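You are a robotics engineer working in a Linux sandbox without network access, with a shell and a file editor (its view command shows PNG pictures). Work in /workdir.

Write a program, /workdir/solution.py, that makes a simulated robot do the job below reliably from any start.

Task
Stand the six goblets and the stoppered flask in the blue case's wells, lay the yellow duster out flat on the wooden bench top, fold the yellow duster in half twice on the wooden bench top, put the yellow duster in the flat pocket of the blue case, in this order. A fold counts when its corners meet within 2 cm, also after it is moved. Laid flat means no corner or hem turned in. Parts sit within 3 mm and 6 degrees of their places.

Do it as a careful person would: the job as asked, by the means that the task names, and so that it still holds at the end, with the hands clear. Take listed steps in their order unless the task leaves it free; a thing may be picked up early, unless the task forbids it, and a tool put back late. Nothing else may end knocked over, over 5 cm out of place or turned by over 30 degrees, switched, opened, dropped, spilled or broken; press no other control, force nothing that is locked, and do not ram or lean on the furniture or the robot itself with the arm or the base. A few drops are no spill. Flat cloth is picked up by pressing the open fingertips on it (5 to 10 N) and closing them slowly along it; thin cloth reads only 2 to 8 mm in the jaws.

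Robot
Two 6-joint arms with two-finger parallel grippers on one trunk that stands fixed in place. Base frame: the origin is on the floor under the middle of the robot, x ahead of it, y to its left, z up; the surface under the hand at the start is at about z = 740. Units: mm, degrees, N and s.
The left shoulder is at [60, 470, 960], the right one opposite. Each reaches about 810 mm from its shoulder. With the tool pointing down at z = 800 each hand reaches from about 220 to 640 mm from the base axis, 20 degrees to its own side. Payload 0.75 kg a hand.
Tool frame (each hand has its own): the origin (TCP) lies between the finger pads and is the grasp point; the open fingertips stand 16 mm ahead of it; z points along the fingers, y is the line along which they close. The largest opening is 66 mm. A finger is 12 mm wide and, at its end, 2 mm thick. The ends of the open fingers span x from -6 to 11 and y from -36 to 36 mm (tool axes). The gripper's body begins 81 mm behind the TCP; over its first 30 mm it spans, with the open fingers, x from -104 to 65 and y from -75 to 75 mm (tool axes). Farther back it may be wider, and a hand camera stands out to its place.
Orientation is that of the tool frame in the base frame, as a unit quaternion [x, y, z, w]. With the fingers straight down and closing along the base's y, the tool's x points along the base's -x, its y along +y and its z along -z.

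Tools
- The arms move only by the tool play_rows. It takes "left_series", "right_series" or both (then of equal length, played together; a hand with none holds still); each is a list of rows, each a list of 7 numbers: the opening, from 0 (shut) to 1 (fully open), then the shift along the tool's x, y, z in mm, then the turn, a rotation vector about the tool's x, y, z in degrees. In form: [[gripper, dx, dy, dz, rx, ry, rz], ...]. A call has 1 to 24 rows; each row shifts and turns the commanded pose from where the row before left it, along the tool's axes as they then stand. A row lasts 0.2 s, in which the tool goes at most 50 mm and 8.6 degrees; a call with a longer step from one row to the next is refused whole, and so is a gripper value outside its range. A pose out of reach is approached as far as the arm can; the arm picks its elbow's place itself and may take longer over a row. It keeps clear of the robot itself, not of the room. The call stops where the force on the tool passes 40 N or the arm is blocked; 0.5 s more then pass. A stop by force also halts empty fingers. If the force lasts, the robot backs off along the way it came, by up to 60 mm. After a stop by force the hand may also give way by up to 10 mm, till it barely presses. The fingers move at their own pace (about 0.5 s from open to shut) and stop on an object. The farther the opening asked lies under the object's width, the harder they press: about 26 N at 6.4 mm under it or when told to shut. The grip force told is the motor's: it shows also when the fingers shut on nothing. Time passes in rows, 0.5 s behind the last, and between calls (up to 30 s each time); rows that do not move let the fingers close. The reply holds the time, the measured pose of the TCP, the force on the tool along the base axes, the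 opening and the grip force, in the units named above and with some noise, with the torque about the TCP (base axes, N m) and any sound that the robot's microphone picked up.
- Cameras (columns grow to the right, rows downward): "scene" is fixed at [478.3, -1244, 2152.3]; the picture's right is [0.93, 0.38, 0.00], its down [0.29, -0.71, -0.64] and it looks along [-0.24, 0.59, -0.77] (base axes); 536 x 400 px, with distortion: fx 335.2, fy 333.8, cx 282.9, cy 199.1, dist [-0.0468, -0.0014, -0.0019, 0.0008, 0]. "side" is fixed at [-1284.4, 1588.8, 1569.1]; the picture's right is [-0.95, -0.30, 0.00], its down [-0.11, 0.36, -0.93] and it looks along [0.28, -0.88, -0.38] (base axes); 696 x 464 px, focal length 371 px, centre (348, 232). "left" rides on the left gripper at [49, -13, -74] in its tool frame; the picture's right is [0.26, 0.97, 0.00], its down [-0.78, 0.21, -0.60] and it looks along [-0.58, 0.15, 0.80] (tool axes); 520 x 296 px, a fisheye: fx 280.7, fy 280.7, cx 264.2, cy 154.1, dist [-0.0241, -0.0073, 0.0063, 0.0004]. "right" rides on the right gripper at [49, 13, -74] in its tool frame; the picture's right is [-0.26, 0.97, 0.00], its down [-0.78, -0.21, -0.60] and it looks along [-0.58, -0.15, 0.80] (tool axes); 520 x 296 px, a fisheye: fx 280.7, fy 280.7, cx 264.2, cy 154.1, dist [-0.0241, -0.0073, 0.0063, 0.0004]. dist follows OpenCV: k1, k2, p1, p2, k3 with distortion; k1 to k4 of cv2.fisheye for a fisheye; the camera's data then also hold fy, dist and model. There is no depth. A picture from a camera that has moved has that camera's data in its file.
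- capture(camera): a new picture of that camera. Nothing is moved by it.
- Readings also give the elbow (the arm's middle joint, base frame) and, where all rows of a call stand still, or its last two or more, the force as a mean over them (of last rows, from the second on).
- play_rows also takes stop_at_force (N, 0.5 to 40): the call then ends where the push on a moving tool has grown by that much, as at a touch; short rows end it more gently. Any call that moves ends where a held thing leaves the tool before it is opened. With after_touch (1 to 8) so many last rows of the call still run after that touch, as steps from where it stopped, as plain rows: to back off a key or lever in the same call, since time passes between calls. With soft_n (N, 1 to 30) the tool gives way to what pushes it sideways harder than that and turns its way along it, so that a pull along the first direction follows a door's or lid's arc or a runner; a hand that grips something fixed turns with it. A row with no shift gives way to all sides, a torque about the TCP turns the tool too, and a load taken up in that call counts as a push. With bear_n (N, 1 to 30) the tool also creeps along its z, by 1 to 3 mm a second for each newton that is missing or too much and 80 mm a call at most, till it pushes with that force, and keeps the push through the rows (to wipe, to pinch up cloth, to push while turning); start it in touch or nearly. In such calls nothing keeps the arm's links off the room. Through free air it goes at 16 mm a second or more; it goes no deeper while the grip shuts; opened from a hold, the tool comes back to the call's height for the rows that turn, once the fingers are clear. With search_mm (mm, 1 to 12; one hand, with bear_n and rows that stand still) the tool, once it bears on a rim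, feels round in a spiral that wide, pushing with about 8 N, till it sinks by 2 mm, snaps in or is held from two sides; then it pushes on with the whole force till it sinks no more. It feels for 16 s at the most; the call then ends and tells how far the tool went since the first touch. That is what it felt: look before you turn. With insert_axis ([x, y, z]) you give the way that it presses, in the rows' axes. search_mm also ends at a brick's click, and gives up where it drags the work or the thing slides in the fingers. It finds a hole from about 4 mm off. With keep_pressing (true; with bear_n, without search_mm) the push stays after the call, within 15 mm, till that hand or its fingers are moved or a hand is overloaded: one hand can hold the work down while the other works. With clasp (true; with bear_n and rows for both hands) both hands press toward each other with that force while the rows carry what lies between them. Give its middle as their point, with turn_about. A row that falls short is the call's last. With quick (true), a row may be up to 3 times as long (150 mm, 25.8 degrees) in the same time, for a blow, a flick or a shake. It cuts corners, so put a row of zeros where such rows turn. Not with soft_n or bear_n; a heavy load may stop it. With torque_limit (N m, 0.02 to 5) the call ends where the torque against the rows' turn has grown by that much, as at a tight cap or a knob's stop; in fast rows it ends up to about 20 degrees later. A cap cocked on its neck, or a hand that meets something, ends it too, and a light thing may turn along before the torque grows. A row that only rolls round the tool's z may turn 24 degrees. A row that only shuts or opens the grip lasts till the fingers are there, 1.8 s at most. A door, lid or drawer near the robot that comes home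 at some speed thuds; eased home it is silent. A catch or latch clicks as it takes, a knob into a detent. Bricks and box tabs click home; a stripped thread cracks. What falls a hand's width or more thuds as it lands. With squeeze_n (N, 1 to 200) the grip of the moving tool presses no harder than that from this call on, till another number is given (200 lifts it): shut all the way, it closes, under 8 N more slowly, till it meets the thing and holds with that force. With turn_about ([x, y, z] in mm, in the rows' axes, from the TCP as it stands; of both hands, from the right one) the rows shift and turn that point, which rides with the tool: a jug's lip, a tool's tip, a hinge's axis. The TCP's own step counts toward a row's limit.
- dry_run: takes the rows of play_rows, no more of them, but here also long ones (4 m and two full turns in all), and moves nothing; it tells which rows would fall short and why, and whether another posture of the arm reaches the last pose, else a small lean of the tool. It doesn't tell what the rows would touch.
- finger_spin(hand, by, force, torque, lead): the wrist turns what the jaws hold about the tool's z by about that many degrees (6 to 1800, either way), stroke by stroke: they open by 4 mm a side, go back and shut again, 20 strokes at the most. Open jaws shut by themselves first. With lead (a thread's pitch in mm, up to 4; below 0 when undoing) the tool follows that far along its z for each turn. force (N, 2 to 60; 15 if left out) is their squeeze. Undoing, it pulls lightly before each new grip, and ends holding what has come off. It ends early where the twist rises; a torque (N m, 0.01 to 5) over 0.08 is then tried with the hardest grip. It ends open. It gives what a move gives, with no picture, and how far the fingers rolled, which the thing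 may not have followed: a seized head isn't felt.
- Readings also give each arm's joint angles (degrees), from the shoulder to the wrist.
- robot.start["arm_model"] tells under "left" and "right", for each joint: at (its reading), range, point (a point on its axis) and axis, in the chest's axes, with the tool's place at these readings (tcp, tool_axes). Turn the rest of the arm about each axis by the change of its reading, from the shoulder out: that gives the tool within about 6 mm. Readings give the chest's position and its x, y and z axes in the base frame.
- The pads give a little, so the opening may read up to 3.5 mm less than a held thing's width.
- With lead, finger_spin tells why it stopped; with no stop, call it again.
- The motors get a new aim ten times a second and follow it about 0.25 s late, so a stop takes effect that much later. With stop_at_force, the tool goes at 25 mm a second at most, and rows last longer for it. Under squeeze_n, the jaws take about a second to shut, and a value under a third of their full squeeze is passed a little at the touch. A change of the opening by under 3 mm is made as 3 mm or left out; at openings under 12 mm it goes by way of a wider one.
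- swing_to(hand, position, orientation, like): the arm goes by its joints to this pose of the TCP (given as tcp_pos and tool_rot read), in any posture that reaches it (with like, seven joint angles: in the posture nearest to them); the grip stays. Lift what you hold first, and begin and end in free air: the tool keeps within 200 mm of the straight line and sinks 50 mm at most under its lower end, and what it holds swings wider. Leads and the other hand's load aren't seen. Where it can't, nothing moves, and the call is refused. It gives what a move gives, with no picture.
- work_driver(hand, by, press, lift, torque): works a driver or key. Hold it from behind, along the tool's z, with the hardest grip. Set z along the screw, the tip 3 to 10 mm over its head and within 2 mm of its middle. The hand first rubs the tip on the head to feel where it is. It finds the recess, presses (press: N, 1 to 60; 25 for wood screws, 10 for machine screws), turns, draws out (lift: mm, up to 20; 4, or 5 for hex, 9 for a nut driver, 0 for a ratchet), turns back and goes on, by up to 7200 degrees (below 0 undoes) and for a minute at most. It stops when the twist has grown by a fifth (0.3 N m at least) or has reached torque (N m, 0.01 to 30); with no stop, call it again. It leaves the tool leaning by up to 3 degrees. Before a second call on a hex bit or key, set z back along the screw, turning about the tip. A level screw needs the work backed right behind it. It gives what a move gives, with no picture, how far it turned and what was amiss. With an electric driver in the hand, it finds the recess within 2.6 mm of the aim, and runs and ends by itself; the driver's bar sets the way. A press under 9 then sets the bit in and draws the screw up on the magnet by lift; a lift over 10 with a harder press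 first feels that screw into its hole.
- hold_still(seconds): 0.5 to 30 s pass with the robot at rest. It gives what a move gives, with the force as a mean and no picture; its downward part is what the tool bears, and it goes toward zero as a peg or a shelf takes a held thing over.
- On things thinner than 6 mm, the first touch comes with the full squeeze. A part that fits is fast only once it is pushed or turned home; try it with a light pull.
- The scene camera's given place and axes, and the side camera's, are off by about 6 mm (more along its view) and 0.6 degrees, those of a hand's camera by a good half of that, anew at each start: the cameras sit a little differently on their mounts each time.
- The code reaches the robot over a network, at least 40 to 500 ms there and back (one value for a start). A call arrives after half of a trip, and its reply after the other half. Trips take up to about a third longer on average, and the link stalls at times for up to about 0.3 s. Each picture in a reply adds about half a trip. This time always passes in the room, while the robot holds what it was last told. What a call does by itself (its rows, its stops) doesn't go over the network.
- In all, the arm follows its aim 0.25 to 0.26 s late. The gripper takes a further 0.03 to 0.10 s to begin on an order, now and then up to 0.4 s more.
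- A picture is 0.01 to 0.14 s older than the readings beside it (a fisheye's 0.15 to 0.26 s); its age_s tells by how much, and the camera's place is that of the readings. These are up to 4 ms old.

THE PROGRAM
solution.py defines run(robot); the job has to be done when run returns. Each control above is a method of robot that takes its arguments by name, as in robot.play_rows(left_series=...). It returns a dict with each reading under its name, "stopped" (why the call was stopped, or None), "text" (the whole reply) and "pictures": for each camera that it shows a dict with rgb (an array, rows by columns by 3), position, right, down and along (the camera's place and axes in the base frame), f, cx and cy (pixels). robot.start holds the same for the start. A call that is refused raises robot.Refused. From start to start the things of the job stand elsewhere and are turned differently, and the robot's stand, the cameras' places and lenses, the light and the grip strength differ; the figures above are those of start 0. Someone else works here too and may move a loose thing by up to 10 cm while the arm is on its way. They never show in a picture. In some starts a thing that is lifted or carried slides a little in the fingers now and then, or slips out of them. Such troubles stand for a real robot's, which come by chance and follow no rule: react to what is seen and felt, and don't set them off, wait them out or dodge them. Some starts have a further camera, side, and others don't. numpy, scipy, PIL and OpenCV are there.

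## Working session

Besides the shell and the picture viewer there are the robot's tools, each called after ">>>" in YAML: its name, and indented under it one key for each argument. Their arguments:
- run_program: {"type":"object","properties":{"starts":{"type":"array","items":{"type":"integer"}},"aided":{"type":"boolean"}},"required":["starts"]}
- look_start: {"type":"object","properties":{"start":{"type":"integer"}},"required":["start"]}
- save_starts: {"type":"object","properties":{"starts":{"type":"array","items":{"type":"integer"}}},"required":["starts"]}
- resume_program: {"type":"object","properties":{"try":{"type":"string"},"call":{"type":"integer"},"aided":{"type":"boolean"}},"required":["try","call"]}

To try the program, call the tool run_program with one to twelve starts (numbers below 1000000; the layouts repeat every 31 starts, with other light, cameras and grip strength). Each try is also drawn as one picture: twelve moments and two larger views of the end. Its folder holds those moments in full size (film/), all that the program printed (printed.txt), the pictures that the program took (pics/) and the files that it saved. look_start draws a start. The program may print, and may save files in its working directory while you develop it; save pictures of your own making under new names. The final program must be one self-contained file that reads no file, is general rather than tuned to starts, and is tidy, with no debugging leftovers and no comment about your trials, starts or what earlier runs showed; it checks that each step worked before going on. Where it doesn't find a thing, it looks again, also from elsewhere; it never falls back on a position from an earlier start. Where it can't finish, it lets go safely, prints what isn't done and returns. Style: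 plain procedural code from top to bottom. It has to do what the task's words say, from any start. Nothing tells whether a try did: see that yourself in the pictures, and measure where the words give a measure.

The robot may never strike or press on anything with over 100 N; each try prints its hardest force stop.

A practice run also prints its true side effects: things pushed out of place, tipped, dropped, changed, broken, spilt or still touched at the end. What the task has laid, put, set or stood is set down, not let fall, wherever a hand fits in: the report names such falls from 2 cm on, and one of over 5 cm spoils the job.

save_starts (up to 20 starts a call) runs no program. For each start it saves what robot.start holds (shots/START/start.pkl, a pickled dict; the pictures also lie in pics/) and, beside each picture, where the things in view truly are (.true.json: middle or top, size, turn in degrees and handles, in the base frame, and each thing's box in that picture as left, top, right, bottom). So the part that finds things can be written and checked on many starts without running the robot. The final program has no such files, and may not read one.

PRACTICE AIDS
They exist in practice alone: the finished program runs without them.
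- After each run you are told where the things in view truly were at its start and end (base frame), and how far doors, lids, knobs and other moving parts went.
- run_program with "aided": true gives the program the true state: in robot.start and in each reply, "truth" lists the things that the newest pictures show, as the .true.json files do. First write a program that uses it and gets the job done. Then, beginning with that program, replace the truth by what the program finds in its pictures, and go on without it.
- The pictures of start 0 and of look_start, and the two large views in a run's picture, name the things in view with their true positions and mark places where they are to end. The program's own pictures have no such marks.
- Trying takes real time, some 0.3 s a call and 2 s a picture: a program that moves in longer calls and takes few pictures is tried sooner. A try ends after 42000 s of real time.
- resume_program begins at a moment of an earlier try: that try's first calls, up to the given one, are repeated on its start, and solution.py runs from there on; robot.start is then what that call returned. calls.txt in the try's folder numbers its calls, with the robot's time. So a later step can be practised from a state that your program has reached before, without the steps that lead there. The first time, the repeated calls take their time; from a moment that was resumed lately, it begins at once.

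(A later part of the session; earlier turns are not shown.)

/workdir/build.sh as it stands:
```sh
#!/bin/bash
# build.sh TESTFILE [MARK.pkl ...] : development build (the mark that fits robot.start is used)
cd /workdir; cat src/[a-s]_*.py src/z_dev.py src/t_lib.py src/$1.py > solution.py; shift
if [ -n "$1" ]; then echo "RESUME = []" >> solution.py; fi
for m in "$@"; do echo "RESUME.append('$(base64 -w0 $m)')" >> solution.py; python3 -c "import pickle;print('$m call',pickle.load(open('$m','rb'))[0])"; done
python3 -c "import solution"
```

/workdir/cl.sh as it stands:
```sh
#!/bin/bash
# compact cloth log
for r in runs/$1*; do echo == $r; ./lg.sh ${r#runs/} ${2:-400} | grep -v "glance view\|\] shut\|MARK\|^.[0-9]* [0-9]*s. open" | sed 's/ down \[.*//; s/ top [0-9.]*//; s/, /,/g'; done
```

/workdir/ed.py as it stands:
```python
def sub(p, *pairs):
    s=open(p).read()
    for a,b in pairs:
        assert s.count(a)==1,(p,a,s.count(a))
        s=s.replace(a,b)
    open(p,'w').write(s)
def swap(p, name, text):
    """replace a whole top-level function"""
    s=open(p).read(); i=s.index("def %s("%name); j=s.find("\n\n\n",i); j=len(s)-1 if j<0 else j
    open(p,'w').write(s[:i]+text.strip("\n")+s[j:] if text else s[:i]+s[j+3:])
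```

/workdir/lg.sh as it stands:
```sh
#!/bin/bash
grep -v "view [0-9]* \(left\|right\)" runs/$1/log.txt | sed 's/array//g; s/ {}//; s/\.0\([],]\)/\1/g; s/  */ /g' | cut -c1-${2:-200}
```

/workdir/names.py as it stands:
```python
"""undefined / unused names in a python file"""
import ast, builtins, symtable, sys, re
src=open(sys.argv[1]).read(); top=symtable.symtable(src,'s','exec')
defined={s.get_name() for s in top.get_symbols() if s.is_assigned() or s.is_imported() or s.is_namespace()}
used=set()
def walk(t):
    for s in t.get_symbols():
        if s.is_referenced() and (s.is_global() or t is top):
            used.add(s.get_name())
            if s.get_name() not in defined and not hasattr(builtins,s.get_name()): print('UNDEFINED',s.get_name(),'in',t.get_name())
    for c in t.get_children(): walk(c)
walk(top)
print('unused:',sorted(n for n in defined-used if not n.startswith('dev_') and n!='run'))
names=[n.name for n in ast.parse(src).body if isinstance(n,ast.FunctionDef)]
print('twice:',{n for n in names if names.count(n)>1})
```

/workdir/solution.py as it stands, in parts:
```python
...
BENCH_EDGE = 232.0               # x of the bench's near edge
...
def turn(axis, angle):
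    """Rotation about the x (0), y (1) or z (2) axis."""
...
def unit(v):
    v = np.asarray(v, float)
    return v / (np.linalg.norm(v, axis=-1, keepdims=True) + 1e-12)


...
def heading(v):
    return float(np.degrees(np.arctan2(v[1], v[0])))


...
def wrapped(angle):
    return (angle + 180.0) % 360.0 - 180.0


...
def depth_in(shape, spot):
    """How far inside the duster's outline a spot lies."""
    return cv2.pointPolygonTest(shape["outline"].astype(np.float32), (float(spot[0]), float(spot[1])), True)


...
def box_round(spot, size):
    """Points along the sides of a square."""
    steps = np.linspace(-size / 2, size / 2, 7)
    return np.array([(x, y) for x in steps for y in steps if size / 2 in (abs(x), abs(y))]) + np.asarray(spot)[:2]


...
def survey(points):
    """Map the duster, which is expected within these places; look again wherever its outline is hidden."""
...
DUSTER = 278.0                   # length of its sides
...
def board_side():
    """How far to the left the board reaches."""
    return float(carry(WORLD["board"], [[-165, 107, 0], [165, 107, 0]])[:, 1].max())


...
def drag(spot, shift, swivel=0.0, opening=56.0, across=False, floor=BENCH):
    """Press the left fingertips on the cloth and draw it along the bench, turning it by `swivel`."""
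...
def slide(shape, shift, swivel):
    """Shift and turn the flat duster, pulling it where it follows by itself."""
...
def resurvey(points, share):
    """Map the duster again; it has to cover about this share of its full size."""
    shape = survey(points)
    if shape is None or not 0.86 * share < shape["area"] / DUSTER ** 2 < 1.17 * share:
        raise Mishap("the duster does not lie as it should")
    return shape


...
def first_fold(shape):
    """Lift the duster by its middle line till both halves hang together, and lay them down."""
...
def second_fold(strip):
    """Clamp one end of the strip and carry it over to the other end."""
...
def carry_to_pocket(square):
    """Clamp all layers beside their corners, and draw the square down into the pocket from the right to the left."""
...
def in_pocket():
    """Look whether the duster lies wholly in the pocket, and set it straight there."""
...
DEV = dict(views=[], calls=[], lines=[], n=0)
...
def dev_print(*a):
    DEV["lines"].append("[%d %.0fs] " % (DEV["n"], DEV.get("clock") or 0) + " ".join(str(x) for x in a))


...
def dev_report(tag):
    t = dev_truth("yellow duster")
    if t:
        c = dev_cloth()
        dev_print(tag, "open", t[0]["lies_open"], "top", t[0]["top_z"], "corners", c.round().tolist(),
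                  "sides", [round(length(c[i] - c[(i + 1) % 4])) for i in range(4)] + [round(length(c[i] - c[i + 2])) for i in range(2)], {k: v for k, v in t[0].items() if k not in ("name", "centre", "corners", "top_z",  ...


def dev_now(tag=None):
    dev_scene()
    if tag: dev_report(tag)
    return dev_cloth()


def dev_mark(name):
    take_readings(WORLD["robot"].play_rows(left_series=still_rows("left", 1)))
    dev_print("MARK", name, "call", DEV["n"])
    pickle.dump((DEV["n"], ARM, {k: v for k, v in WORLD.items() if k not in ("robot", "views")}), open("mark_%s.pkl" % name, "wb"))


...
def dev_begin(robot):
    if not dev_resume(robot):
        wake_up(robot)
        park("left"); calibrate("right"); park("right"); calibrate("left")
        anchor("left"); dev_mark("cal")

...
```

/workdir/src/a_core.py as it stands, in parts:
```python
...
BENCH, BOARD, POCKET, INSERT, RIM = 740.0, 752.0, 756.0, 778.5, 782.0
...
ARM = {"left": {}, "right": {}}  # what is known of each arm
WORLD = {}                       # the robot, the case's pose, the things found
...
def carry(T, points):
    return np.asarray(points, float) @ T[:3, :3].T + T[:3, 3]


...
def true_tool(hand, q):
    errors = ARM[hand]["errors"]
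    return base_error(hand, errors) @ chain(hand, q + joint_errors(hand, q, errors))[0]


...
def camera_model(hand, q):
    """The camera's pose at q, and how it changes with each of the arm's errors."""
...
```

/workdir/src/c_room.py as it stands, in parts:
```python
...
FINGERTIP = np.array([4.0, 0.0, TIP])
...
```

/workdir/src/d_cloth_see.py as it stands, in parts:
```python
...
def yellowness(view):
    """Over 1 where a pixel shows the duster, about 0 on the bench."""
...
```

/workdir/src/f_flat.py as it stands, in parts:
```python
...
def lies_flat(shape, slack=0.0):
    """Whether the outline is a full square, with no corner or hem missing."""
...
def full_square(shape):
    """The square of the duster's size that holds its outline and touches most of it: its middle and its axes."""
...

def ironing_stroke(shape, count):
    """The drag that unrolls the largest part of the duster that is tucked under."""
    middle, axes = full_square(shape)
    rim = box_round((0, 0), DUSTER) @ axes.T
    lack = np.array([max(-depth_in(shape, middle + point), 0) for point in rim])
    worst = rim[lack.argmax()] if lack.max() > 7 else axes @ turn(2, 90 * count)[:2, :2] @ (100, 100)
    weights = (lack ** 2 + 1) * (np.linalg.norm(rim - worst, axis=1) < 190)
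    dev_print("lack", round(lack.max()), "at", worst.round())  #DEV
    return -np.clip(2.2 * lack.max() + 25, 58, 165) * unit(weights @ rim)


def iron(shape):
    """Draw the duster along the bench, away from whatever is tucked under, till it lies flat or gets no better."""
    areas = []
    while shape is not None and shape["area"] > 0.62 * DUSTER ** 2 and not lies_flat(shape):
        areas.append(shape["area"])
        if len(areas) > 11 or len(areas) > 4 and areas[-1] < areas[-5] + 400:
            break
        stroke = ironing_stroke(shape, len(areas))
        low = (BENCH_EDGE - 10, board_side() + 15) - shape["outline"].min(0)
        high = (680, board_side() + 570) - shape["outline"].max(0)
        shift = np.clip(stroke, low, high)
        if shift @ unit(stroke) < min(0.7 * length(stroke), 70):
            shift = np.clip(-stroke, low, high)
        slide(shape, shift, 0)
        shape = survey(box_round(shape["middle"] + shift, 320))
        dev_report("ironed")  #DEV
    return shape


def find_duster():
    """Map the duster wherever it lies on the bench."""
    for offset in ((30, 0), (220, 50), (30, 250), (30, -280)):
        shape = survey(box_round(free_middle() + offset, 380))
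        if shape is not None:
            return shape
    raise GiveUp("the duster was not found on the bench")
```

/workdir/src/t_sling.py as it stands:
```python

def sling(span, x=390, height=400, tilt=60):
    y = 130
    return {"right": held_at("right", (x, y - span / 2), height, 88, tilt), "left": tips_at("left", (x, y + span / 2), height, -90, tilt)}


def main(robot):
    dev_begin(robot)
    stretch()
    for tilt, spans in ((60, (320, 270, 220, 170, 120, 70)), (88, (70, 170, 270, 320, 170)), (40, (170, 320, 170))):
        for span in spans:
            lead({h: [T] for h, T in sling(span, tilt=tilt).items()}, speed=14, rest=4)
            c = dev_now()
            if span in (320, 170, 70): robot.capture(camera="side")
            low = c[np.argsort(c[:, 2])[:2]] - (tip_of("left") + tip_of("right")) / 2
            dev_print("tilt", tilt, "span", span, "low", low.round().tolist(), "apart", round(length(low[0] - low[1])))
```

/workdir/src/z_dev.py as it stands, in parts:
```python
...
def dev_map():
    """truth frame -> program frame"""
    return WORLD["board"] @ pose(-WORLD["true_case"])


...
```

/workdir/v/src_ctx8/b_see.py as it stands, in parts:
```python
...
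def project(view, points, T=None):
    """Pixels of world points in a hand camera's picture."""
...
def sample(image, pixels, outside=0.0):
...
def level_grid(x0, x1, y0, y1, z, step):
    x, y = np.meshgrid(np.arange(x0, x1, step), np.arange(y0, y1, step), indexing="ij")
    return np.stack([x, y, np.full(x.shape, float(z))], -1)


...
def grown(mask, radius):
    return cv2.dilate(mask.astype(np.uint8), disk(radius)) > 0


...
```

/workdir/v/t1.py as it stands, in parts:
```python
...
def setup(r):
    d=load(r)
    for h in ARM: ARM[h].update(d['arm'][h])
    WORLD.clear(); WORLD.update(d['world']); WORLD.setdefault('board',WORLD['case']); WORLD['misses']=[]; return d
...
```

View /workdir/v/a.png

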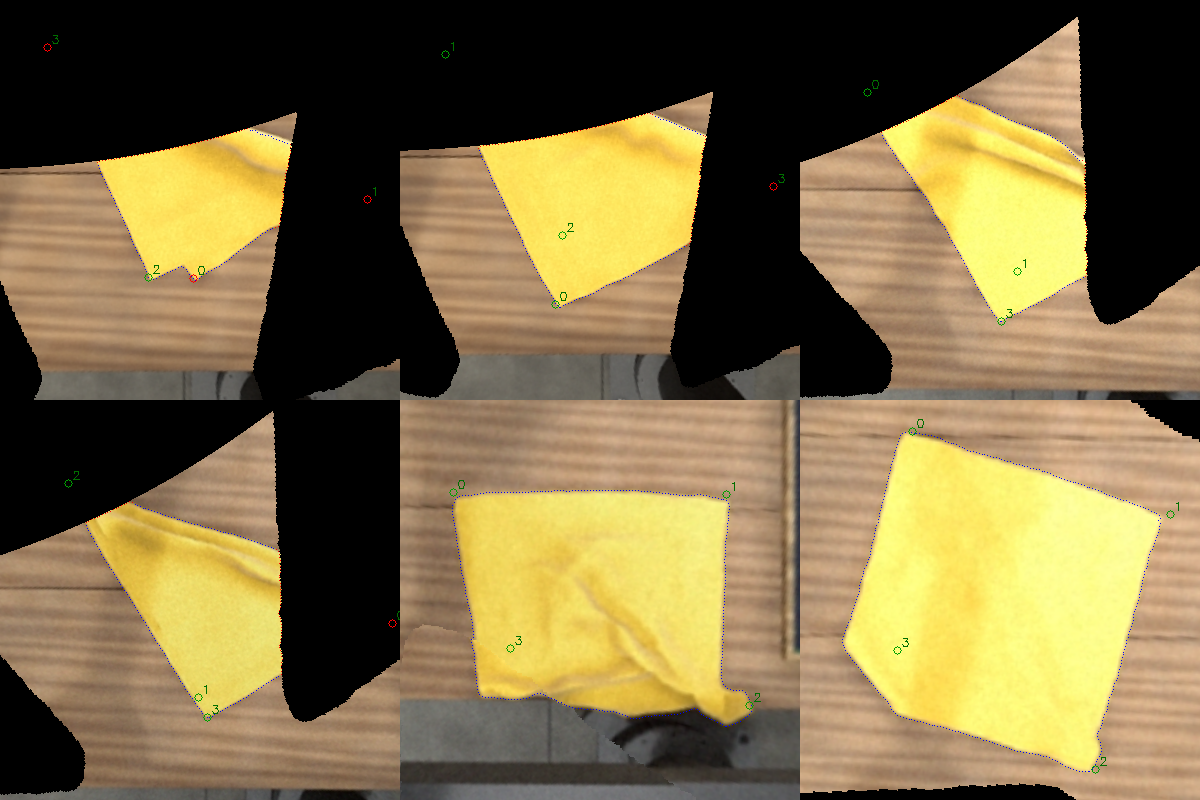

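```bash
cd /workdir
mv src/t_sling.py v/old/ && python3 - <<'E'
from ed import *
swap('src/f_flat.py','ironing_stroke','''def tuck_of(shape, count):
    """The middle of the duster's full square, the way from there to the largest part that is tucked under, and its depth."""
    middle, axes = full_square(shape)
    rim = box_round((0, 0), DUSTER) @ axes.T
    lack = np.array([max(-depth_in(shape, middle + point), 0) for point in rim])
    worst = rim[lack.argmax()] if lack.max() > 7 else axes @ turn(2, 90 * count)[:2, :2] @ (100, 100)
    weights = (lack ** 2 + 1) * (np.linalg.norm(rim - worst, axis=1) < 190)
    dev_print("lack", round(lack.max()), "at", worst.round())  #DEV
    return middle, unit(weights @ rim), lack.max()


def scrape(shape):
    """Turn a tucked corner toward the bench's near edge, let it hang over, and draw it back so that the edge unfolds it."""
    goal = np.array([430, board_side() + 250])
    for _ in range(5):
        middle, way, depth = tuck_of(shape, 0)
        swivel = wrapped(180 - heading(way))
        if abs(swivel) < 25:
            break
        slide(shape, goal - middle, np.clip(swivel, -65, 65))
        shape = resurvey(box_round(goal, 360), 0.9)
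        dev_report("turned")  #DEV
    out = np.clip(2 * depth + 20, 55, 115)
    spot = middle + (DUSTER / np.sqrt(2) - out - 28) * way
    if drag(spot, np.array([BENCH_EDGE + 28, goal[1]]) - spot, swivel, opening=44):
        dev_now("over the edge")  #DEV
        drag(np.array([BENCH_EDGE + 290 - out, goal[1]]), np.array([out + 20, 0]))
    return survey(box_round(goal + (20, 0), 360))
''')
sub('src/f_flat.py',('''        stroke = ironing_stroke(shape, len(areas))
''','''        _, way, depth = tuck_of(shape, len(areas))
        stroke = -np.clip(2.2 * depth + 25, 58, 165) * way
'''))
E
cat > src/t_scrape.py <<'E'

def main(robot):
    dev_begin(robot)
    shape = find_duster()
    for _ in range(3):
        shape = scrape(shape)
        dev_report("scraped")
        if lies_flat(shape): break
    dev_mark("flat")
    carry_to_pocket(second_fold(first_fold(shape)))
    in_pocket()
E
./build.sh t_scrape runs/061_start3/mark_diagonal.pkl; python3 names.py solution.py
```

```text
runs/061_start3/mark_diagonal.pkl call 215
unused: ['gripper_body', 'look', 'on_level', 'see_to_duster', 'stand_set']
twice: set()
```

>>> resume_program:
  try: "061_start3"
  call: 167
  aided: true

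```text
start 3: the program ran to its end; ended at 870 s after 203 calls; force stops 0; side effects: none; picture: runs/064_start3/film.png
truly, at the start (base frame, mm): small goblet middle [522.0, -309.0, 782.0], turned 81.0 degrees; small goblet middle [310.0, -241.0, 782.0], turned -147.0 degrees; small goblet middle [375.0, -161.0, 782.0], turned -26.0 degrees; small goblet middle [423.0, -244.0, 782.0], turned -159.0 degrees; small goblet middle [484.0, -172.0, 782.0], turned -30.0 degrees; small goblet middle [450.0, -302.0, 782.0], turned -76.0 degrees; engraved flask middle [555.0, -175.0, 805.0], turned -90.0 degrees; flask stopper middle [511.0, -257.0, 771.0], turned 36.0 degrees; yellow duster middle [518.0, 335.0, 757.0], its own corners [[425.0, 293.0, 741.0], [437.0, 372.0, 741.0], [604.0, 340.0, 741.0], [515.0, 242.0, 741.0]], 29% lying open; wooden bench top top [630.0, 110.0, 740.0], turned 90.0 degrees; flat pocket of the blue case top [384.0, -17.0, 756.0], turned 90.0 degrees; goblet set board middle [445.0, -110.0, 753.0], turned -90.0 degrees; blue presentation case middle [445.0, -17.0, 767.0], turned -90.0 degrees
truly, at the end (base frame, mm): small goblet middle [522.0, -309.0, 782.0], turned 81.0 degrees; small goblet middle [310.0, -241.0, 782.0], turned -147.0 degrees; small goblet middle [375.0, -161.0, 782.0], turned -26.0 degrees; small goblet middle [423.0, -244.0, 782.0], turned -159.0 degrees; small goblet middle [484.0, -172.0, 782.0], turned -30.0 degrees; small goblet middle [450.0, -302.0, 782.0], turned -76.0 degrees; engraved flask middle [555.0, -175.0, 805.0], turned -90.0 degrees; flask stopper middle [511.0, -257.0, 771.0], turned 36.0 degrees; yellow duster middle [361.0, 619.0, 739.0], its own corners [[421.0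, 721.0, 701.0], [428.0, 723.0, 697.0], [436.0, 487.0, 745.0], [405.0, 480.0, 741.0]], 48% lying open; wooden bench top top [630.0, 110.0, 740.0], turned 90.0 degrees; flat pocket of the blue case top [384.0, -17.0, 756.0], turned 90.0 degrees; goblet set board middle [445.0, -110.0, 753.0], turned -90.0 degrees
truly, parts that move: brown carton front bottom flap turns from 90 (shut) to 0 (open) degrees: 0 at the start, 0 to 0 on the way, 0 at the end; brown carton left bottom flap turns from 90 (shut) to 0 (open) degrees: 0 at the start, 0 to 0 on the way, 0 at the end
the bench's end missed")
<run_path>.Mishap: the clamp at the bench's end missed
```

```bash
cd /workdir && ./cl.sh 064 | cut -c1-210 | grep -v "map view\| then "
```

```text
== runs/064_start3
[220 418s] lack 44 at [-95. 172.]
[223 431s] drag [393. 399.] [-58. -87.] 60 miss [11.5 -0.1 -4.5 -1.1 -1.7 0.3] [8.2 0.5 9. ]
[229 444s] turned open 0.87 corners [[527,465,741],[564,194,741],[299,162,741],[332,367,741]] sides [274,267,208,218,380,290]
[229 444s] lack 56 at [-157. 118.]
[232 454s] drag [501. 381.] [-37. 59.] 34 miss [12.5 -7.1 -4.6 -0.2 -2.8 -0.9] [ 9.3 -3.4 8.5]
[237 462s] turned open 0.86 corners [[495,511,741],[579,250,741],[330,164,741],[329,371,741]] sides [274,263,207,217,384,278]
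[237 462s] lack 66 at [-177. 86.]
[240 474s] drag [356. 357.] [-96. -20.] 23 miss [10.3 -3.1 -4.2 -1.4 -2. -0.4] [ 9.3 -1.8 13.4]
[244 478s] over the edge open 0.93 corners [[351,522,741],[533,321,741],[345,136,742],[238,346,743]] sides [272,264,236,209,386,297]
[247 487s] drag [407. 338.] [135. 0.] 0 miss [ 0.9 -0.8 -5.7 0.1 -0. -0.6] [-12. 4.2 7.2]
[253 498s] scraped open 0.95 corners [[488,520,741],[668,316,741],[470,135,743],[347,348,741]] sides [273,268,247,222,385,323]
[253 498s] flat? 74314 sides [274. 278. 274. 270.] dents [ 0.7 7.1 5.7 30.8] hollow 23.6 doubt 0
[253 498s] lack 38 at [-196. 7.]
[256 511s] drag [399. 327.] [-139. 10.] 1 miss [11.8 -4.5 -4.5 -1.3 -2.1 -0.5] [ 8.9 -2.3 11. ]
[260 516s] over the edge open 0.93 corners [[350,532,741],[540,339,741],[358,146,742],[236,355,745]] sides [271,265,242,210,386,304]
[263 525s] drag [427. 338.] [115. 0.] 0 miss [-2. -0.3 -5.5 0.1 -0. -0.5] [-12.8 2.6 6. ]
[269 536s] scraped open 0.95 corners [[467,533,741],[653,333,741],[459,148,742],[329,358,741]] sides [273,268,247,222,385,325]
[269 536s] flat? 74361 sides [270. 275. 277. 274.] dents [30. 0.8 5.6 6.2] hollow 23.5 doubt 0
[269 536s] lack 37 at [-197. 3.]
[272 549s] drag [382. 340.] [-122. -2.] 0 miss [11.1 -5.3 -4.8 -1.1 -1.9 -0.3] [ 8.4 -3.1 11.1]
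[276 553s] over the edge open 0.94 corners [[346,535,741],[547,352,741],[374,151,742],[243,356,743]] sides [272,265,244,206,385,304]
[279 562s] drag [427. 338.] [115. 0.] 0 miss [ 2. -1.2 -5.7 0.1 -0.2 -0.5] [-12.6 3.3 7.2]
[285 573s] scraped open 0.96 corners [[468,538,741],[659,344,741],[472,153,742],[336,359,741]] sides [272,267,247,222,385,323]
[285 573s] flat? 74188 sides [270. 274. 277. 274.] dents [30.1 0.9 5.1 6.9] hollow 23.1 doubt 0
[286 575s] frame [[274,339],[465,148],[656,345],[460,541]] goal [354. 266.] 86
[290 590s] drag [356. 308.] [ -63. -140.] 39 miss [ 3.8 0.1 -4.8 0.1 -0.2 -0.3] [-4.2 8. 7.9]
[297 606s] frame [[217,162],[482,109],[529,377],[256,433]] goal [354. 266.] 86
[302 616s] pinch left [391. 391. 744.] yaw -100 tilt 0
[305 627s] width 2.1
[309 636s] pinch right [348. 150. 744.] yaw 80 tilt 32
[312 643s] width 1.9
[315 652s] stretch [ 1.1 17.3 -2.5] span 261 [(2.1,([ 3.5,-2.3,0.1])),(1.9,([3.1,5.1,2.4]))]
[317 654s] skew -6.6 drift 0
[318 654s] hanging open 0.09 corners [[444,399,792],[449,403,791],[445,138,764],[438,134,798]] sides [6,266,35,265,263,269]
[326 677s] FOLD1 area 41721 sides [157,279,138,282] dents [4,7,2,1] open 0.52 corners [[411,395,741],[420,401,742],[431,129,746],[400,124,741]] APART [11,32]
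[329 682s] bench end 715 0.2805016 [ 405. 523. 1316.] board says 706.547038825423
[329 682s] to end [ 0. 331.] -1 size 278
[333 699s] drag [351. 351.] [ -1. 170.] -1 miss [ 4.8 -1.1 -4.1 -0. -0.4 0.5] [-5.5 -2.1 5.7]
[338 709s] to end [ 0. 184.] 1 size 278
[341 719s] drag [348. 498.] [ 1. 144.] 1 miss [ 3. 0.6 -3.4 0.3 0.1 -0.5] [-5.6 -5.6 7.9]
[347 727s] to end [ 0. 41.] 2 size 278
[350 736s] drag [357. 641.] [ 2. 41.] 2 miss [ 1.8 -1.3 -3.3 -0.4 -0. 0.3] [-5.4 -5.2 6.3]
[356 744s] to end [ 0. 10.] 1 size 278
[359 752s] drag [357. 672.] [ 1. 10.] 1 miss [ 4.9 -0.8 -3.2 0.1 -0.7 0.3] [-7. -6.9 19.4]
[366 762s] to end [0. 1.] 2 size 278
[366 762s] at end area 41721 sides [155,267,141,289] dents [55,54,319,342] open 0.53 corners [[423,723,730],[432,728,729],[431,461,746],[400,455,741]] APART [10,32]
[377 787s] to end [ 0. 10.] 2 size 269
[380 794s] drag [358. 672.] [ 2. 10.] 2 miss [ 5.8 -1.1 -3.1 -0. -0.5 0.5] [-5. -6.7 11.2]
[387 805s] to end [ 0. -1.] 2 size 269
[387 805s] at end area 39974 sides [155,261,139,276] dents [1,1,10,4] open 0.50 corners [[426,722,715],[435,725,712],[432,472,746],[401,466,741]] APART [10,32]
[398 828s] to end [ 0. 14.] 3 size 254
[401 836s] drag [361. 668.] [ 3. 14.] 3 miss [ 2.2 -2. -3.2 -0.3 -0.3 0.4] [-4.6 -5.7 6.6]
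[407 845s] to end [0. 3.] 2 size 254
[407 845s] at end area 37654 sides [156,248,140,260] dents [5,6,13,5] open 0.48 corners [[426,717,701],[433,719,697],[438,483,745],[407,477,741]] APART [8,32]
[418 869s] File "solution.py",line 2617,in run | File "solution.py",line 2687,in main | File "solution.py",line 1692,in second_fold | File "solution.py",line 1680,in clamp_end | <run_path>.Mishap: the clamp at 
[418 869s] real time 919
```

```bash
cd /workdir
grep -A1 "frame \[\[217" runs/064_start3/log.txt | cut -c1-250; cd v; cat t1.py | head -30; cat > b1.py <<'E'
from t1 import *
import pickle
ims=[]
for run,call in (('064_start3',329),('061_start13',262)):
    d=setup(run)
    v=[v for v in d['views'] if v['call']==call][0]; v['image']=v['rgb'].astype(np.float32)
    e=carry(WORLD["board"], [-45, 727, 0])[1]
    G=level_grid(220,620,e-100,e+100,BENCH,1.0)
    im=sample(v['image'],project(v,G)).astype(np.uint8).copy(); im[::8,100]=(255,0,0)
    ims.append(im); ims.append(cv2.resize(v['rgb'],(703,400)))
    r,_,b=np.moveaxis(v['image']+8,-1,0)
    w=sample(np.log(r/b).astype(np.float32),project(v,G))[60:300]
    print(run,np.round(np.median(w,0)[85:115],2).tolist())
cv2.imwrite('a.png',np.vstack([np.hstack(ims[:2]),np.hstack(ims[2:])])[...,::-1])
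E
python3 b1.py
```

```text
[297 606s] frame [[217.0, 162.0], [482.0, 109.0], [529.0, 377.0], [256.0, 433.0]] goal [354. 266.] 86
[297 606s]  open 0.96 top 752.0 corners [[265.0, 423.0, 741.0], [532.0, 367.0, 741.0], [484.0, 106.0, 742.0], [255.0, 198.0, 741.0]] sides [272, 266, 247, 225, 385, 324] {}
from prof import *
import solution as S, glob
def setup(r):
    d=load(r)
    for h in ARM: ARM[h].update(d['arm'][h])
    WORLD.clear(); WORLD.update(d['world']); WORLD.setdefault('board',WORLD['case']); WORLD['misses']=[]; return d
def draw(v,things,s=1):
    im=cv2.resize(v['rgb'][:,:,::-1],None,fx=s,fy=s,interpolation=cv2.INTER_CUBIC).copy()
    for t in things:
        _,at,n,g=edges_in_view(v,t['kind'],t['T'])
        for p,k in zip(at,g): cv2.circle(im,tuple(np.rint((p+.5)*s-.5).astype(int)),0 if s<2 else 1,(255,0,0) if k else (255,255,0),-1)
    return im
KIND={'small goblet':'goblet','engraved flask':'flask','flask stopper':'stopper'}
if __name__=="__main__":
  for r in sorted(glob.glob('/workdir/runs/031*')):
    r=r.split('/')[-1]; d=setup(r); V=[v for v in d['views'] if v.get('tag')=='survey']
    DEV['lines'].clear(); t0=time.time()
    th=find_standing(V); dt=time.time()-t0
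    out=[]
    for t in d['extra']:
        if t.get('late') and not t['tilt'] and 'stop' not in t['name']:
            c=[x for x in th if x['kind']==KIND[t['name']] and length((x['T'][:3,3]-t['centre'])[:2])<10]
            out.append("%s %.2f"%((c[0]['T'][:2,3]-t['centre'][:2]).round(1),c[0]['share']) if c else 'MISS')
    print(r,len(th),'%.1fs'%dt,out); print('    rejected',sorted([float(l.split()[-1]) for l in DEV['lines'] if float(l.split()[-1])<=.36])[::-1][:6])
064_start3 [0.4399999976158142, 0.4399999976158142, 0.4399999976158142, 0.4399999976158142, 0.4399999976158142, 0.4399999976158142, 0.4399999976158142, 0.4399999976158142, 0.4399999976158142, 0.4399999976158142, 0.4399999976158142, 0.4399999976158142, 0.4399999976158142, 0.4399999976158142, 0.4399999976158142, 0.4399999976158142, 0.4300000071525574, 0.4300000071525574, 0.41999998688697815, 0.4000000059604645, 0.3700000047683716, 0.3400000035762787, 0.30000001192092896, 0.27000001072883606, 0.2199999988079071, 0.17000000178813934, 0.12999999523162842, 0.10000000149011612, 0.07999999821186066, 0.07000000029802322]
061_start13 [0.47999998927116394, 0.47999998927116394, 0.49000000953674316, 0.47999998927116394, 0.47999998927116394, 0.46000000834465027, 0.44999998807907104, 0.41999998688697815, 0.38999998569488525, 0.3499999940395355, 0.30000001192092896, 0.23999999463558197, 0.20000000298023224, 0.1599999964237213, 0.14000000059604645, 0.11999999731779099, 0.11999999731779099, 0.11999999731779099, 0.11999999731779099, 0.11999999731779099, 0.11999999731779099, 0.11999999731779099, 0.11999999731779099, 0.11999999731779099, 0.11999999731779099, 0.11999999731779099, 0.11999999731779099, 0.11999999731779099, 0.11999999731779099, 0.11999999731779099]
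```

View /workdir/v/a.png

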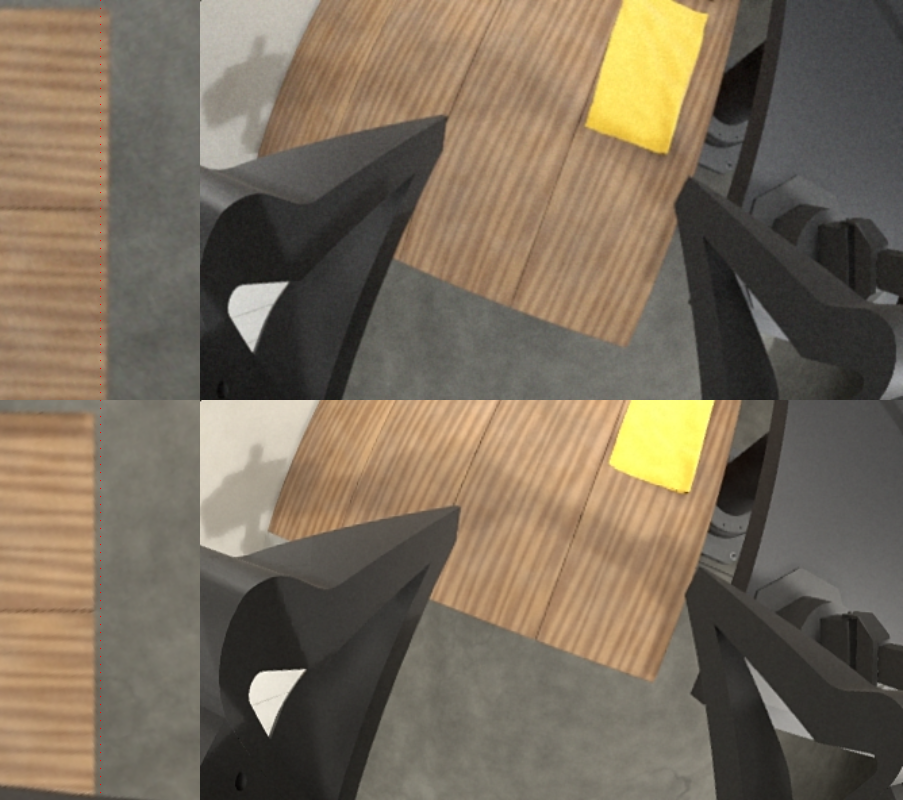

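```bash
cd /workdir/v; cat > b2.py <<'E'
from t1 import *
for run in ('064_start3','061_start13','059_start3','057_start0'):
    d=setup(run); e=carry(WORLD["board"], [-45, 727, 0])[1]; print(run,round(e,1),'board yaw',round(heading(WORLD['board'][:3,0]),2))
    for view in d['views']:
        if view['hand']!='left' or view['T'][1,3]<e-330: continue
        view['image']=view['rgb'].astype(np.float32)
        r, _, b = np.moveaxis(view["image"] + 8, -1, 0)
        warmth = np.where(ARM["left"]["fingers"] | grown(yellowness(view) > 0.6, 3), np.nan, np.log(r / b))
        out=[]
        for x0,x1 in ((250,350),(420,520)):
            w = sample(warmth.astype(np.float32), project(view, level_grid(x0,x1, e-50, e+50, BENCH, 1.0)), np.nan)
            steps = np.ma.masked_invalid(cv2.blur(w[:, :-8] - w[:, 8:], (5, 1)))
            step = np.where(steps.count(0) > 15, np.ma.median(steps, 0).filled(0), 0)
            out.append(int(step.argmax()-46) if step.max()>0.15 else None)
        if out!=[None,None]: print('  call',view['call'],view['T'][:3,3].round(),out,'q',view['q'].round() if 'q' in view else '')
E
python3 b2.py; sed -n 155,178p ../src/a_core.py; sed -n 285,340p ../src/b_see.py
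```

```text
064_start3 706.5 board yaw -0.61
  call 329 [ 405.  523. 1316.] [9, 7] q [-28.   3.  60.  38. 115.  84.]
  call 345 [ 389.  542. 1075.] [7, 5] q [-26.  12.  95.  19. 101.  35.]
  call 347 [ 473.  476. 1138.] [None, 6] q [-17.  11.  84.  32.  94.  73.]
  call 354 [ 392.  589. 1016.] [7, 5] q [-32.  19.  96.  19.  92.  32.]
  call 356 [ 475.  551. 1135.] [8, 6] q [-26.  13.  82.  32.  94.  74.]
  call 364 [ 391.  593. 1016.] [7, 5] q [-33.  19.  96.  19.  92.  32.]
  call 366 [ 476.  558. 1134.] [8, 6] q [-27.  13.  81.  32.  94.  74.]
  call 375 [ 387.  594. 1015.] [7, 5] q [-34.  19.  97.  18.  92.  32.]
  call 377 [ 471.  558. 1135.] [8, 6] q [-28.  12.  83.  32.  94.  74.]
  call 385 [ 391.  599. 1016.] [7, 5] q [-34.  19.  96.  19.  92.  32.]
  call 387 [ 478.  564. 1137.] [8, 6] q [-28.  14.  80.  32.  94.  75.]
  call 396 [ 392.  601. 1017.] [7, 5] q [-34.  20.  95.  18.  93.  33.]
  call 398 [ 475.  569. 1138.] [8, 6] q [-29.  14.  80.  32.  95.  74.]
  call 405 [ 395.  606. 1016.] [7, 5] q [-35.  20.  94.  19.  93.  33.]
  call 407 [ 489.  576. 1191.] [8, 6] q [-28.  17.  65.  33. 105.  82.]
  call 416 [ 396.  603. 1016.] [7, 5] q [-34.  21.  94.  18.  93.  33.]
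  call 418 [ 490.  574. 1193.] [8, 6] q [-28.  18.  64.  33. 105.  82.]
061_start13 610.0 board yaw -0.06
  call 222 [ 347.  324. 1284.] [None, 1] q [  49.  -23.   99.  -41.   68. -123.]
  call 262 [ 404.  526. 1319.] [-5, -5] q [-28.   2.  61.  38. 114.  82.]
  call 280 [ 404.  454. 1075.] [-5, -5] q [-16.   0. 110.  30.  83.  60.]
  call 287 [ 393.  463. 1074.] [None, -4] q [-12.  10.  97.  18.  99.  32.]
  call 301 [ 406.  360. 1133.] [-6, None] q [  4.  15.  83.  27. 115.  41.]
  call 309 [ 393.  462. 1132.] [-4, -4] q [ -3.  15.  79.   2. 119.   4.]
  call 316 [ 406.  545. 1017.] [-4, -3] q [-24.  15.  99.  13.  85.  31.]
  call 318 [ 508.  544. 1195.] [-5, -4] q [-23.  19.  61.  33. 106.  80.]
  call 325 [ 403.  549. 1015.] [-3, -3] q [-24.  15.  99.  13.  85.  30.]
  call 327 [ 504.  547. 1191.] [-5, -4] q [-24.  18.  63.  33. 105.  79.]
059_start3 706.7 board yaw -0.61
  call 106 [ 261.  442. 1286.] [None, -1] q [  43.  -45.  112.  -41.   79. -122.]
  call 155 [ 401.  526. 1318.] [9, 7] q [-29.   2.  61.  39. 115.  84.]
  call 172 [ 313.  579. 1017.] [1, -6] q [ -1. -18. 142. -43.  47. -91.]
  call 175 [ 489.  478. 1134.] [None, 6] q [-16.  14.  81.  32.  94.  74.]
  call 182 [ 407.  587. 1077.] [7, 5] q [-31.  17.  87.  20. 103.  37.]
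  call 197 [ 367.  637. 1132.] [8, 6] q [-43.  14.  85.  27. 115.  42.]
057_start0 617.2 board yaw 0.97
  call 211 [ 379.  386. 1198.] [None, 1] q [  4.   9.  73.  18. 116.  42.]
  call 218 [ 371.  431. 1138.] [-2, 1] q [  5.  11.  81.   3. 111.   3.]
  call 220 [ 266.  495. 1299.] [-3, -1] q [ 19. -18.  83. -28. 114. -76.]
  call 227 [ 389.  538. 1019.] [-2, 1] q [-13.  24.  89.   3. 100.   2.]
  call 229 [ 378.  665. 1262.] [1, 9] q [-45.   8.  61.  27. 113.  84.]
  call 233 [335. 676. 815.] [None, 44] q [-41.  45.  96.  34.  74. -63.]
  call 239 [ 336.  529. 1030.] [-2, 0] q [-17.   3. 110.  21.  74. -26.]
    return min(both, key=lambda q: abs(q[3] - near[3]) + abs(q[4] - near[4]))


def gravity_load(hand, q):
    """Rough torque of the arm's own weight on each joint, N m."""
    T, places, axes = chain(hand, q)
    masses = (((places[1] + places[2]) / 2, 0.8, 2), ((places[2] + places[4]) / 2, 0.9, 4),
              (places[4] + 70 * T[:3, 2], 0.9, 6))
    load = np.zeros(6)
    for centre, kg, n in masses:
        arm = centre - places[:n]
        load[:n] += 0.00981 * kg * (axes[:n, 1] * arm[:, 0] - axes[:n, 0] * arm[:, 1])
    return load


def joint_errors(hand, q, errors):
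    return errors[6:12] + np.r_[0, errors[12:16], 0] * gravity_load(hand, q)


def base_error(hand, errors):
    R = spin(errors[3:6])
    return pose(shoulder(hand) + errors[:3] - R @ shoulder(hand), R)




def park(hand):
    go(hand, pose([300, 430 * SIDE[hand], 1010], aimed(0)))


def recentre(hand):
    """Move the case, and all seen by it, so that this arm's base stands where it is told."""
    arm = ARM[hand]
    level = np.array([1, 1, 0, 0, 0, 0]) * arm["errors"][:6]
    level[5] = arm["errors"][5] - SIDE[hand] * arm["errors"][6]
    back = inverse(base_error(hand, level))
    WORLD["case"] = back @ WORLD["case"]
    arm["sightings"] = [(q, back @ T, weight) for q, T, weight in arm["sightings"]]
    arm["errors"][[0, 1, 5, 6]] = 0
    fit_errors(hand)


def calibrate(hand):
    """Find the case and look at it from several sides, to learn how this arm's readings are off."""
    for y in (0, 150, -150, 300, -300):
        spot = [450, y, RIM] if "case" not in WORLD else carry(WORLD["case"], [0, y / 3, RIM])
        T = viewing_pose(hand, spot, bearing(hand, spot) * 0.6, 10, 340)
        if not reachable(hand, T):
            continue
        go(hand, T, grip=FULL, rest=1)
        view = snap(hand)
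        view["board"] = True
        seen = match_case(view)
        if seen is None:
            continue
        known = "case" in WORLD
        WORLD.setdefault("case", seen)
        if fix_view(view, WORLD["case"] @ inverse(seen) @ view["T"])["fixed"]:
            break
        if not known:
            del WORLD["case"]
    else:
        raise GiveUp("the blue case was not found")
    middle, views = carry(WORLD["case"], [20, -20, RIM]), [view]
    for swing, tilt, distance in ((-30, 10, 300), (-55, -5, 260), (-10, 30, 260), (25, 25, 330),
                                  (60, 5, 280), (15, -8, 230), (-5, 5, 360)):
        for more in (0, 8, 16, 24, 32):
            T = viewing_pose(hand, middle, bearing(hand, middle) - SIDE[hand] * swing, tilt + more, distance)
            if T[2, 3] > 915 and reachable(hand, T):
                go(hand, T, rest=1)
                views.append(snap(hand))
                views[-1]["board"] = True
                fix_view(views[-1])
                break
    if len(ARM[hand]["sightings"]) < 4:
        raise GiveUp("the %s camera does not make out the case" % hand)
    ARM[hand].update(fingers=finger_mask(views), lens={key: view[key] for key in ("f", "fy", "cx", "cy", "dist")})
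    if not ARM[OTHER[hand]]["sightings"]:
        recentre(hand)
        WORLD["board"] = WORLD["case"]
```

```bash
cd /workdir/v; cat > b3.py <<'E'
from t1 import *
import re
d=setup('064_start3')
for n,name,k,text,truth in d['calls']:
    if 367<=n<=376:
        t=[x for x in truth or [] if x['name']=='yellow duster']
        q=re.search(r'left_joint angles: (\[.*?\])',text)
        if q:
            q=np.array(eval(q.group(1)))[[0,1,3,4,5,6]]; T=true_tool('left',q)
            print(n,name,carry(T,FINGERTIP).round(1),re.search(r'left_grip_width: \S+',text).group(0),re.search(r'left_contact_force: .*',text).group(0), t and carry(dev_map(),t[0]['own_corners'])[:2].round().tolist())
        else: print(n,name,t and carry(dev_map(),t[0]['own_corners'])[:2].round().tolist())
print(ARM['left']['errors'].round(2)); print(np.sqrt(np.diag(ARM['left']['doubt'])).round(2))
for q in ([-41,45,96,34,74,-63],[-32,19,96,19,92,32],[-1,-18,142,-43,47,-91],[0,20,110,0,50,0]):
    C,J=camera_model('left',np.array(q,float)); print(q,np.sqrt(np.diag(J@ARM['left']['doubt']@J.T)).round(2))
E
python3 b3.py; sed -n 1,30p ../src/a_core.py | grep -n "ERROR_SPREAD\|FINGERTIP" ; grep -n "ERROR_SPREAD =" -A3 ../src/a_core.py; sed -n 244,275p ../src/b_see.py
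```

```text
367 play_rows [ 466.   544.8 1035.7] left_grip_width: 65.9 left_contact_force: [4.8, 1.9, -2.2] [[423.0, 723.0, 730.0], [432.0, 728.0, 729.0]]
368 play_rows [374.6 760.1 841.8] left_grip_width: 65.9 left_contact_force: [-7.8, -13.1, 2.0] [[423.0, 723.0, 730.0], [432.0, 728.0, 729.0]]
369 play_rows [379.9 719.3 742.4] left_grip_width: 65.9 left_contact_force: [10.1, 13.3, -8.3] [[423.0, 723.0, 730.0], [432.0, 728.0, 729.0]]
370 play_rows [380.6 718.9 742.1] left_grip_width: 0.0 left_contact_force: [9.7, 12.4, -8.5] [[423.0, 723.0, 730.0], [432.0, 728.0, 729.0]]
371 play_rows [380.8 719.2 742.7] left_grip_width: 16.0 left_contact_force: [8.7, 11.7, -8.7] [[423.0, 723.0, 730.0], [432.0, 728.0, 729.0]]
372 play_rows [380.3 755.6 769.3] left_grip_width: 16.0 left_contact_force: [-9.8, -13.8, 4.0] [[423.0, 723.0, 730.0], [432.0, 728.0, 729.0]]
373 play_rows [379.  755.  830.3] left_grip_width: 16.0 left_contact_force: [10.7, 14.5, -6.0] [[423.0, 723.0, 730.0], [432.0, 728.0, 729.0]]
374 play_rows [370.1 588.5 915.3] left_grip_width: 65.5 left_contact_force: [10.4, 6.9, -3.2] [[423.0, 723.0, 730.0], [432.0, 728.0, 729.0]]
375 capture [[423.0, 723.0, 730.0], [432.0, 728.0, 729.0]]
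376 play_rows [ 460.8  544.4 1035.4] left_grip_width: 65.5 left_contact_force: [3.6, 3.1, -1.8] [[423.0, 723.0, 730.0], [432.0, 728.0, 729.0]]
[-0.3 -0.6 -1.1  0.2 -0.1  0.  -0.   0.2 -0.   0.9  0.4  0.1 -0.  -0.  -0.   0.   0.4 -0.5  1.4  0.1  0.2  0. ]
[3.1 2.6 2.4 0.3 0.3 0.5 0.6 0.5 0.6 0.1 0.2 0.5 0.  0.1 0.5 0.5 0.8 1.1 1.6 0.1 0.1 0.3]
[-41, 45, 96, 34, 74, -63] [4.6 2.7 2.8 0.6 0.4 0.2]
[-32, 19, 96, 19, 92, 32] [4.9 2.4 2.2 0.6 0.4 0.2]
[-1, -18, 142, -43, 47, -91] [2.7 1.9 2.1 0.3 0.4 0.2]
[0, 20, 110, 0, 50, 0] [3.4 1.4 1.3 0.4 0.3 0.1]
114:ERROR_SPREAD = np.array([7, 7, 4, .5, .5, .5, 1.2, 1, 1, 2.5, 2.5, 2.5, .06, .15, .5, .5,
115-                         2, 2, 2, .35, .35, .35])
116-
117-
def fix_view(view, guess=None):
    """Correct a picture's pose by the case, if it shows, and learn the arm's errors from it."""
    hand = view["hand"]
    C, J = camera_model(hand, view["q"])
    T, H, fits = track_case(view, C if guess is None else guess, J @ ARM[hand]["doubt"] @ J.T + 3 * POSE_NOISE)
    view.update(T=C, fixed=fits >= (40 if len(ARM[hand]["sightings"]) > 3 else 120))
    if view["fixed"]:
        view["T"] = T
        if fits >= 90:
            weight = np.linalg.inv(np.linalg.inv(H + 1e-6 * np.eye(6)) + POSE_NOISE)
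            ARM[hand]["sightings"] = (ARM[hand]["sightings"] + [(view["q"], T, weight)])
            fit_errors(hand)
    dev_print("view", view.get("id"), hand, "fits", fits, "off", gap(T, C).round(1))  #DEV
    return view


def follow_case(view, spread):
    """Correct a picture's pose by the case, which may have shifted by about `spread`; returns the edges that fit."""
    C, case = view["T"], WORLD["case"]
    J = np.eye(6)[:, [0, 1, 5]]
    J[:3, 2] = np.radians(np.cross(UP, C[:3, 3] - case[:3, 3]))
    free = np.diag([1, 1, 0.05]) * spread ** 2
    doubt = POSE_NOISE + J @ free @ J.T
    T, _, fits = track_case(view, C, doubt)
    if fits >= 25:
        x, y, yaw = -free @ J.T @ np.linalg.solve(doubt, gap(T, C))
        WORLD["case"] = nudged(case, np.array([x, y, 0, 0, 0, yaw]))
        view["T"] = WORLD["case"] @ inverse(case) @ T
    dev_print("case", view.get("id"), "fits", fits, "moved", gap(WORLD["case"], WORLD["board"])[[0, 1, 5]].round(1), "camera", gap(view["T"], C).round(1)); view["case"] = WORLD["case"]  #DEV
    return fits
```

```bash
cd /workdir; grep -h "ironed\|scraped\|turned open\|FLAT" runs/061_start13/log.txt runs/061_start3/log.txt runs/064_start3/log.txt | sed 's/corners.*sides/sides/' | cut -c1-100; cd v; cat > b4.py <<'E'
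from t1 import *
ims=[]
for run,calls,k in (('061_start3',(122,137,167),3),('061_start13',(203,212,222),1),('061_start3',(122,137,167),2)):
    d=setup(run)
    for call in calls:
        v=[v for v in d['views'] if v['call']==call][0]
        t=[x for x in v['truth'] if x['name']=='yellow duster'][0]; c=carry(dev_map(),t['own_corners'])[k]
        p=np.rint(project(v,c[None])[0]).astype(int); im=np.pad(v['rgb'],((40,40),(40,40),(0,0)))[p[1]:p[1]+80,p[0]:p[0]+80]
        ims.append(cv2.resize(im,None,fx=3,fy=3,interpolation=cv2.INTER_CUBIC))
cv2.imwrite('a.png',np.vstack([np.hstack(ims[i:i+3]) for i in (0,3,6)])[...,::-1])
E
python3 b4.py
```

```text
[203 420s] ironed open 0.96 top 751.0 sides [240, 225, 275, 267, 382, 325] {}
[212 444s] ironed open 0.96 top 751.0 sides [242, 225, 271, 267, 381, 325] {}
[222 469s] ironed open 0.99 top 747.0 sides [271, 270, 274, 271, 381, 387] {}
[222 469s] FLAT open 0.99 top 747.0 sides [271, 270, 274, 271, 381, 387] {}
[122 283s] ironed open 0.9 top 757.0 sides [271, 256, 229, 223, 383, 302] {}
[129 304s] ironed open 0.92 top 750.0 sides [272, 262, 232, 223, 385, 306] {}
[137 325s] ironed open 0.93 top 751.0 sides [270, 264, 234, 219, 385, 305] {}
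[144 344s] ironed open 0.95 top 751.0 sides [272, 268, 237, 222, 386, 313] {}
[152 365s] ironed open 0.94 top 752.0 sides [271, 265, 235, 220, 386, 306] {}
[159 384s] ironed open 0.95 top 751.0 sides [272, 268, 237, 222, 385, 314] {}
[167 404s] ironed open 0.94 top 752.0 sides [271, 266, 232, 219, 385, 305] {}
[229 444s] turned open 0.87 top 766.0 sides [274, 267, 208, 218, 380, 290] {}
[237 462s] turned open 0.86 top 765.0 sides [274, 263, 207, 217, 384, 278] {}
[253 498s] scraped open 0.95 top 753.0 sides [273, 268, 247, 222, 385, 323] {}
[269 536s] scraped open 0.95 top 754.0 sides [273, 268, 247, 222, 385, 325] {}
[285 573s] scraped open 0.96 top 754.0 sides [272, 267, 247, 222, 385, 323] {}
```

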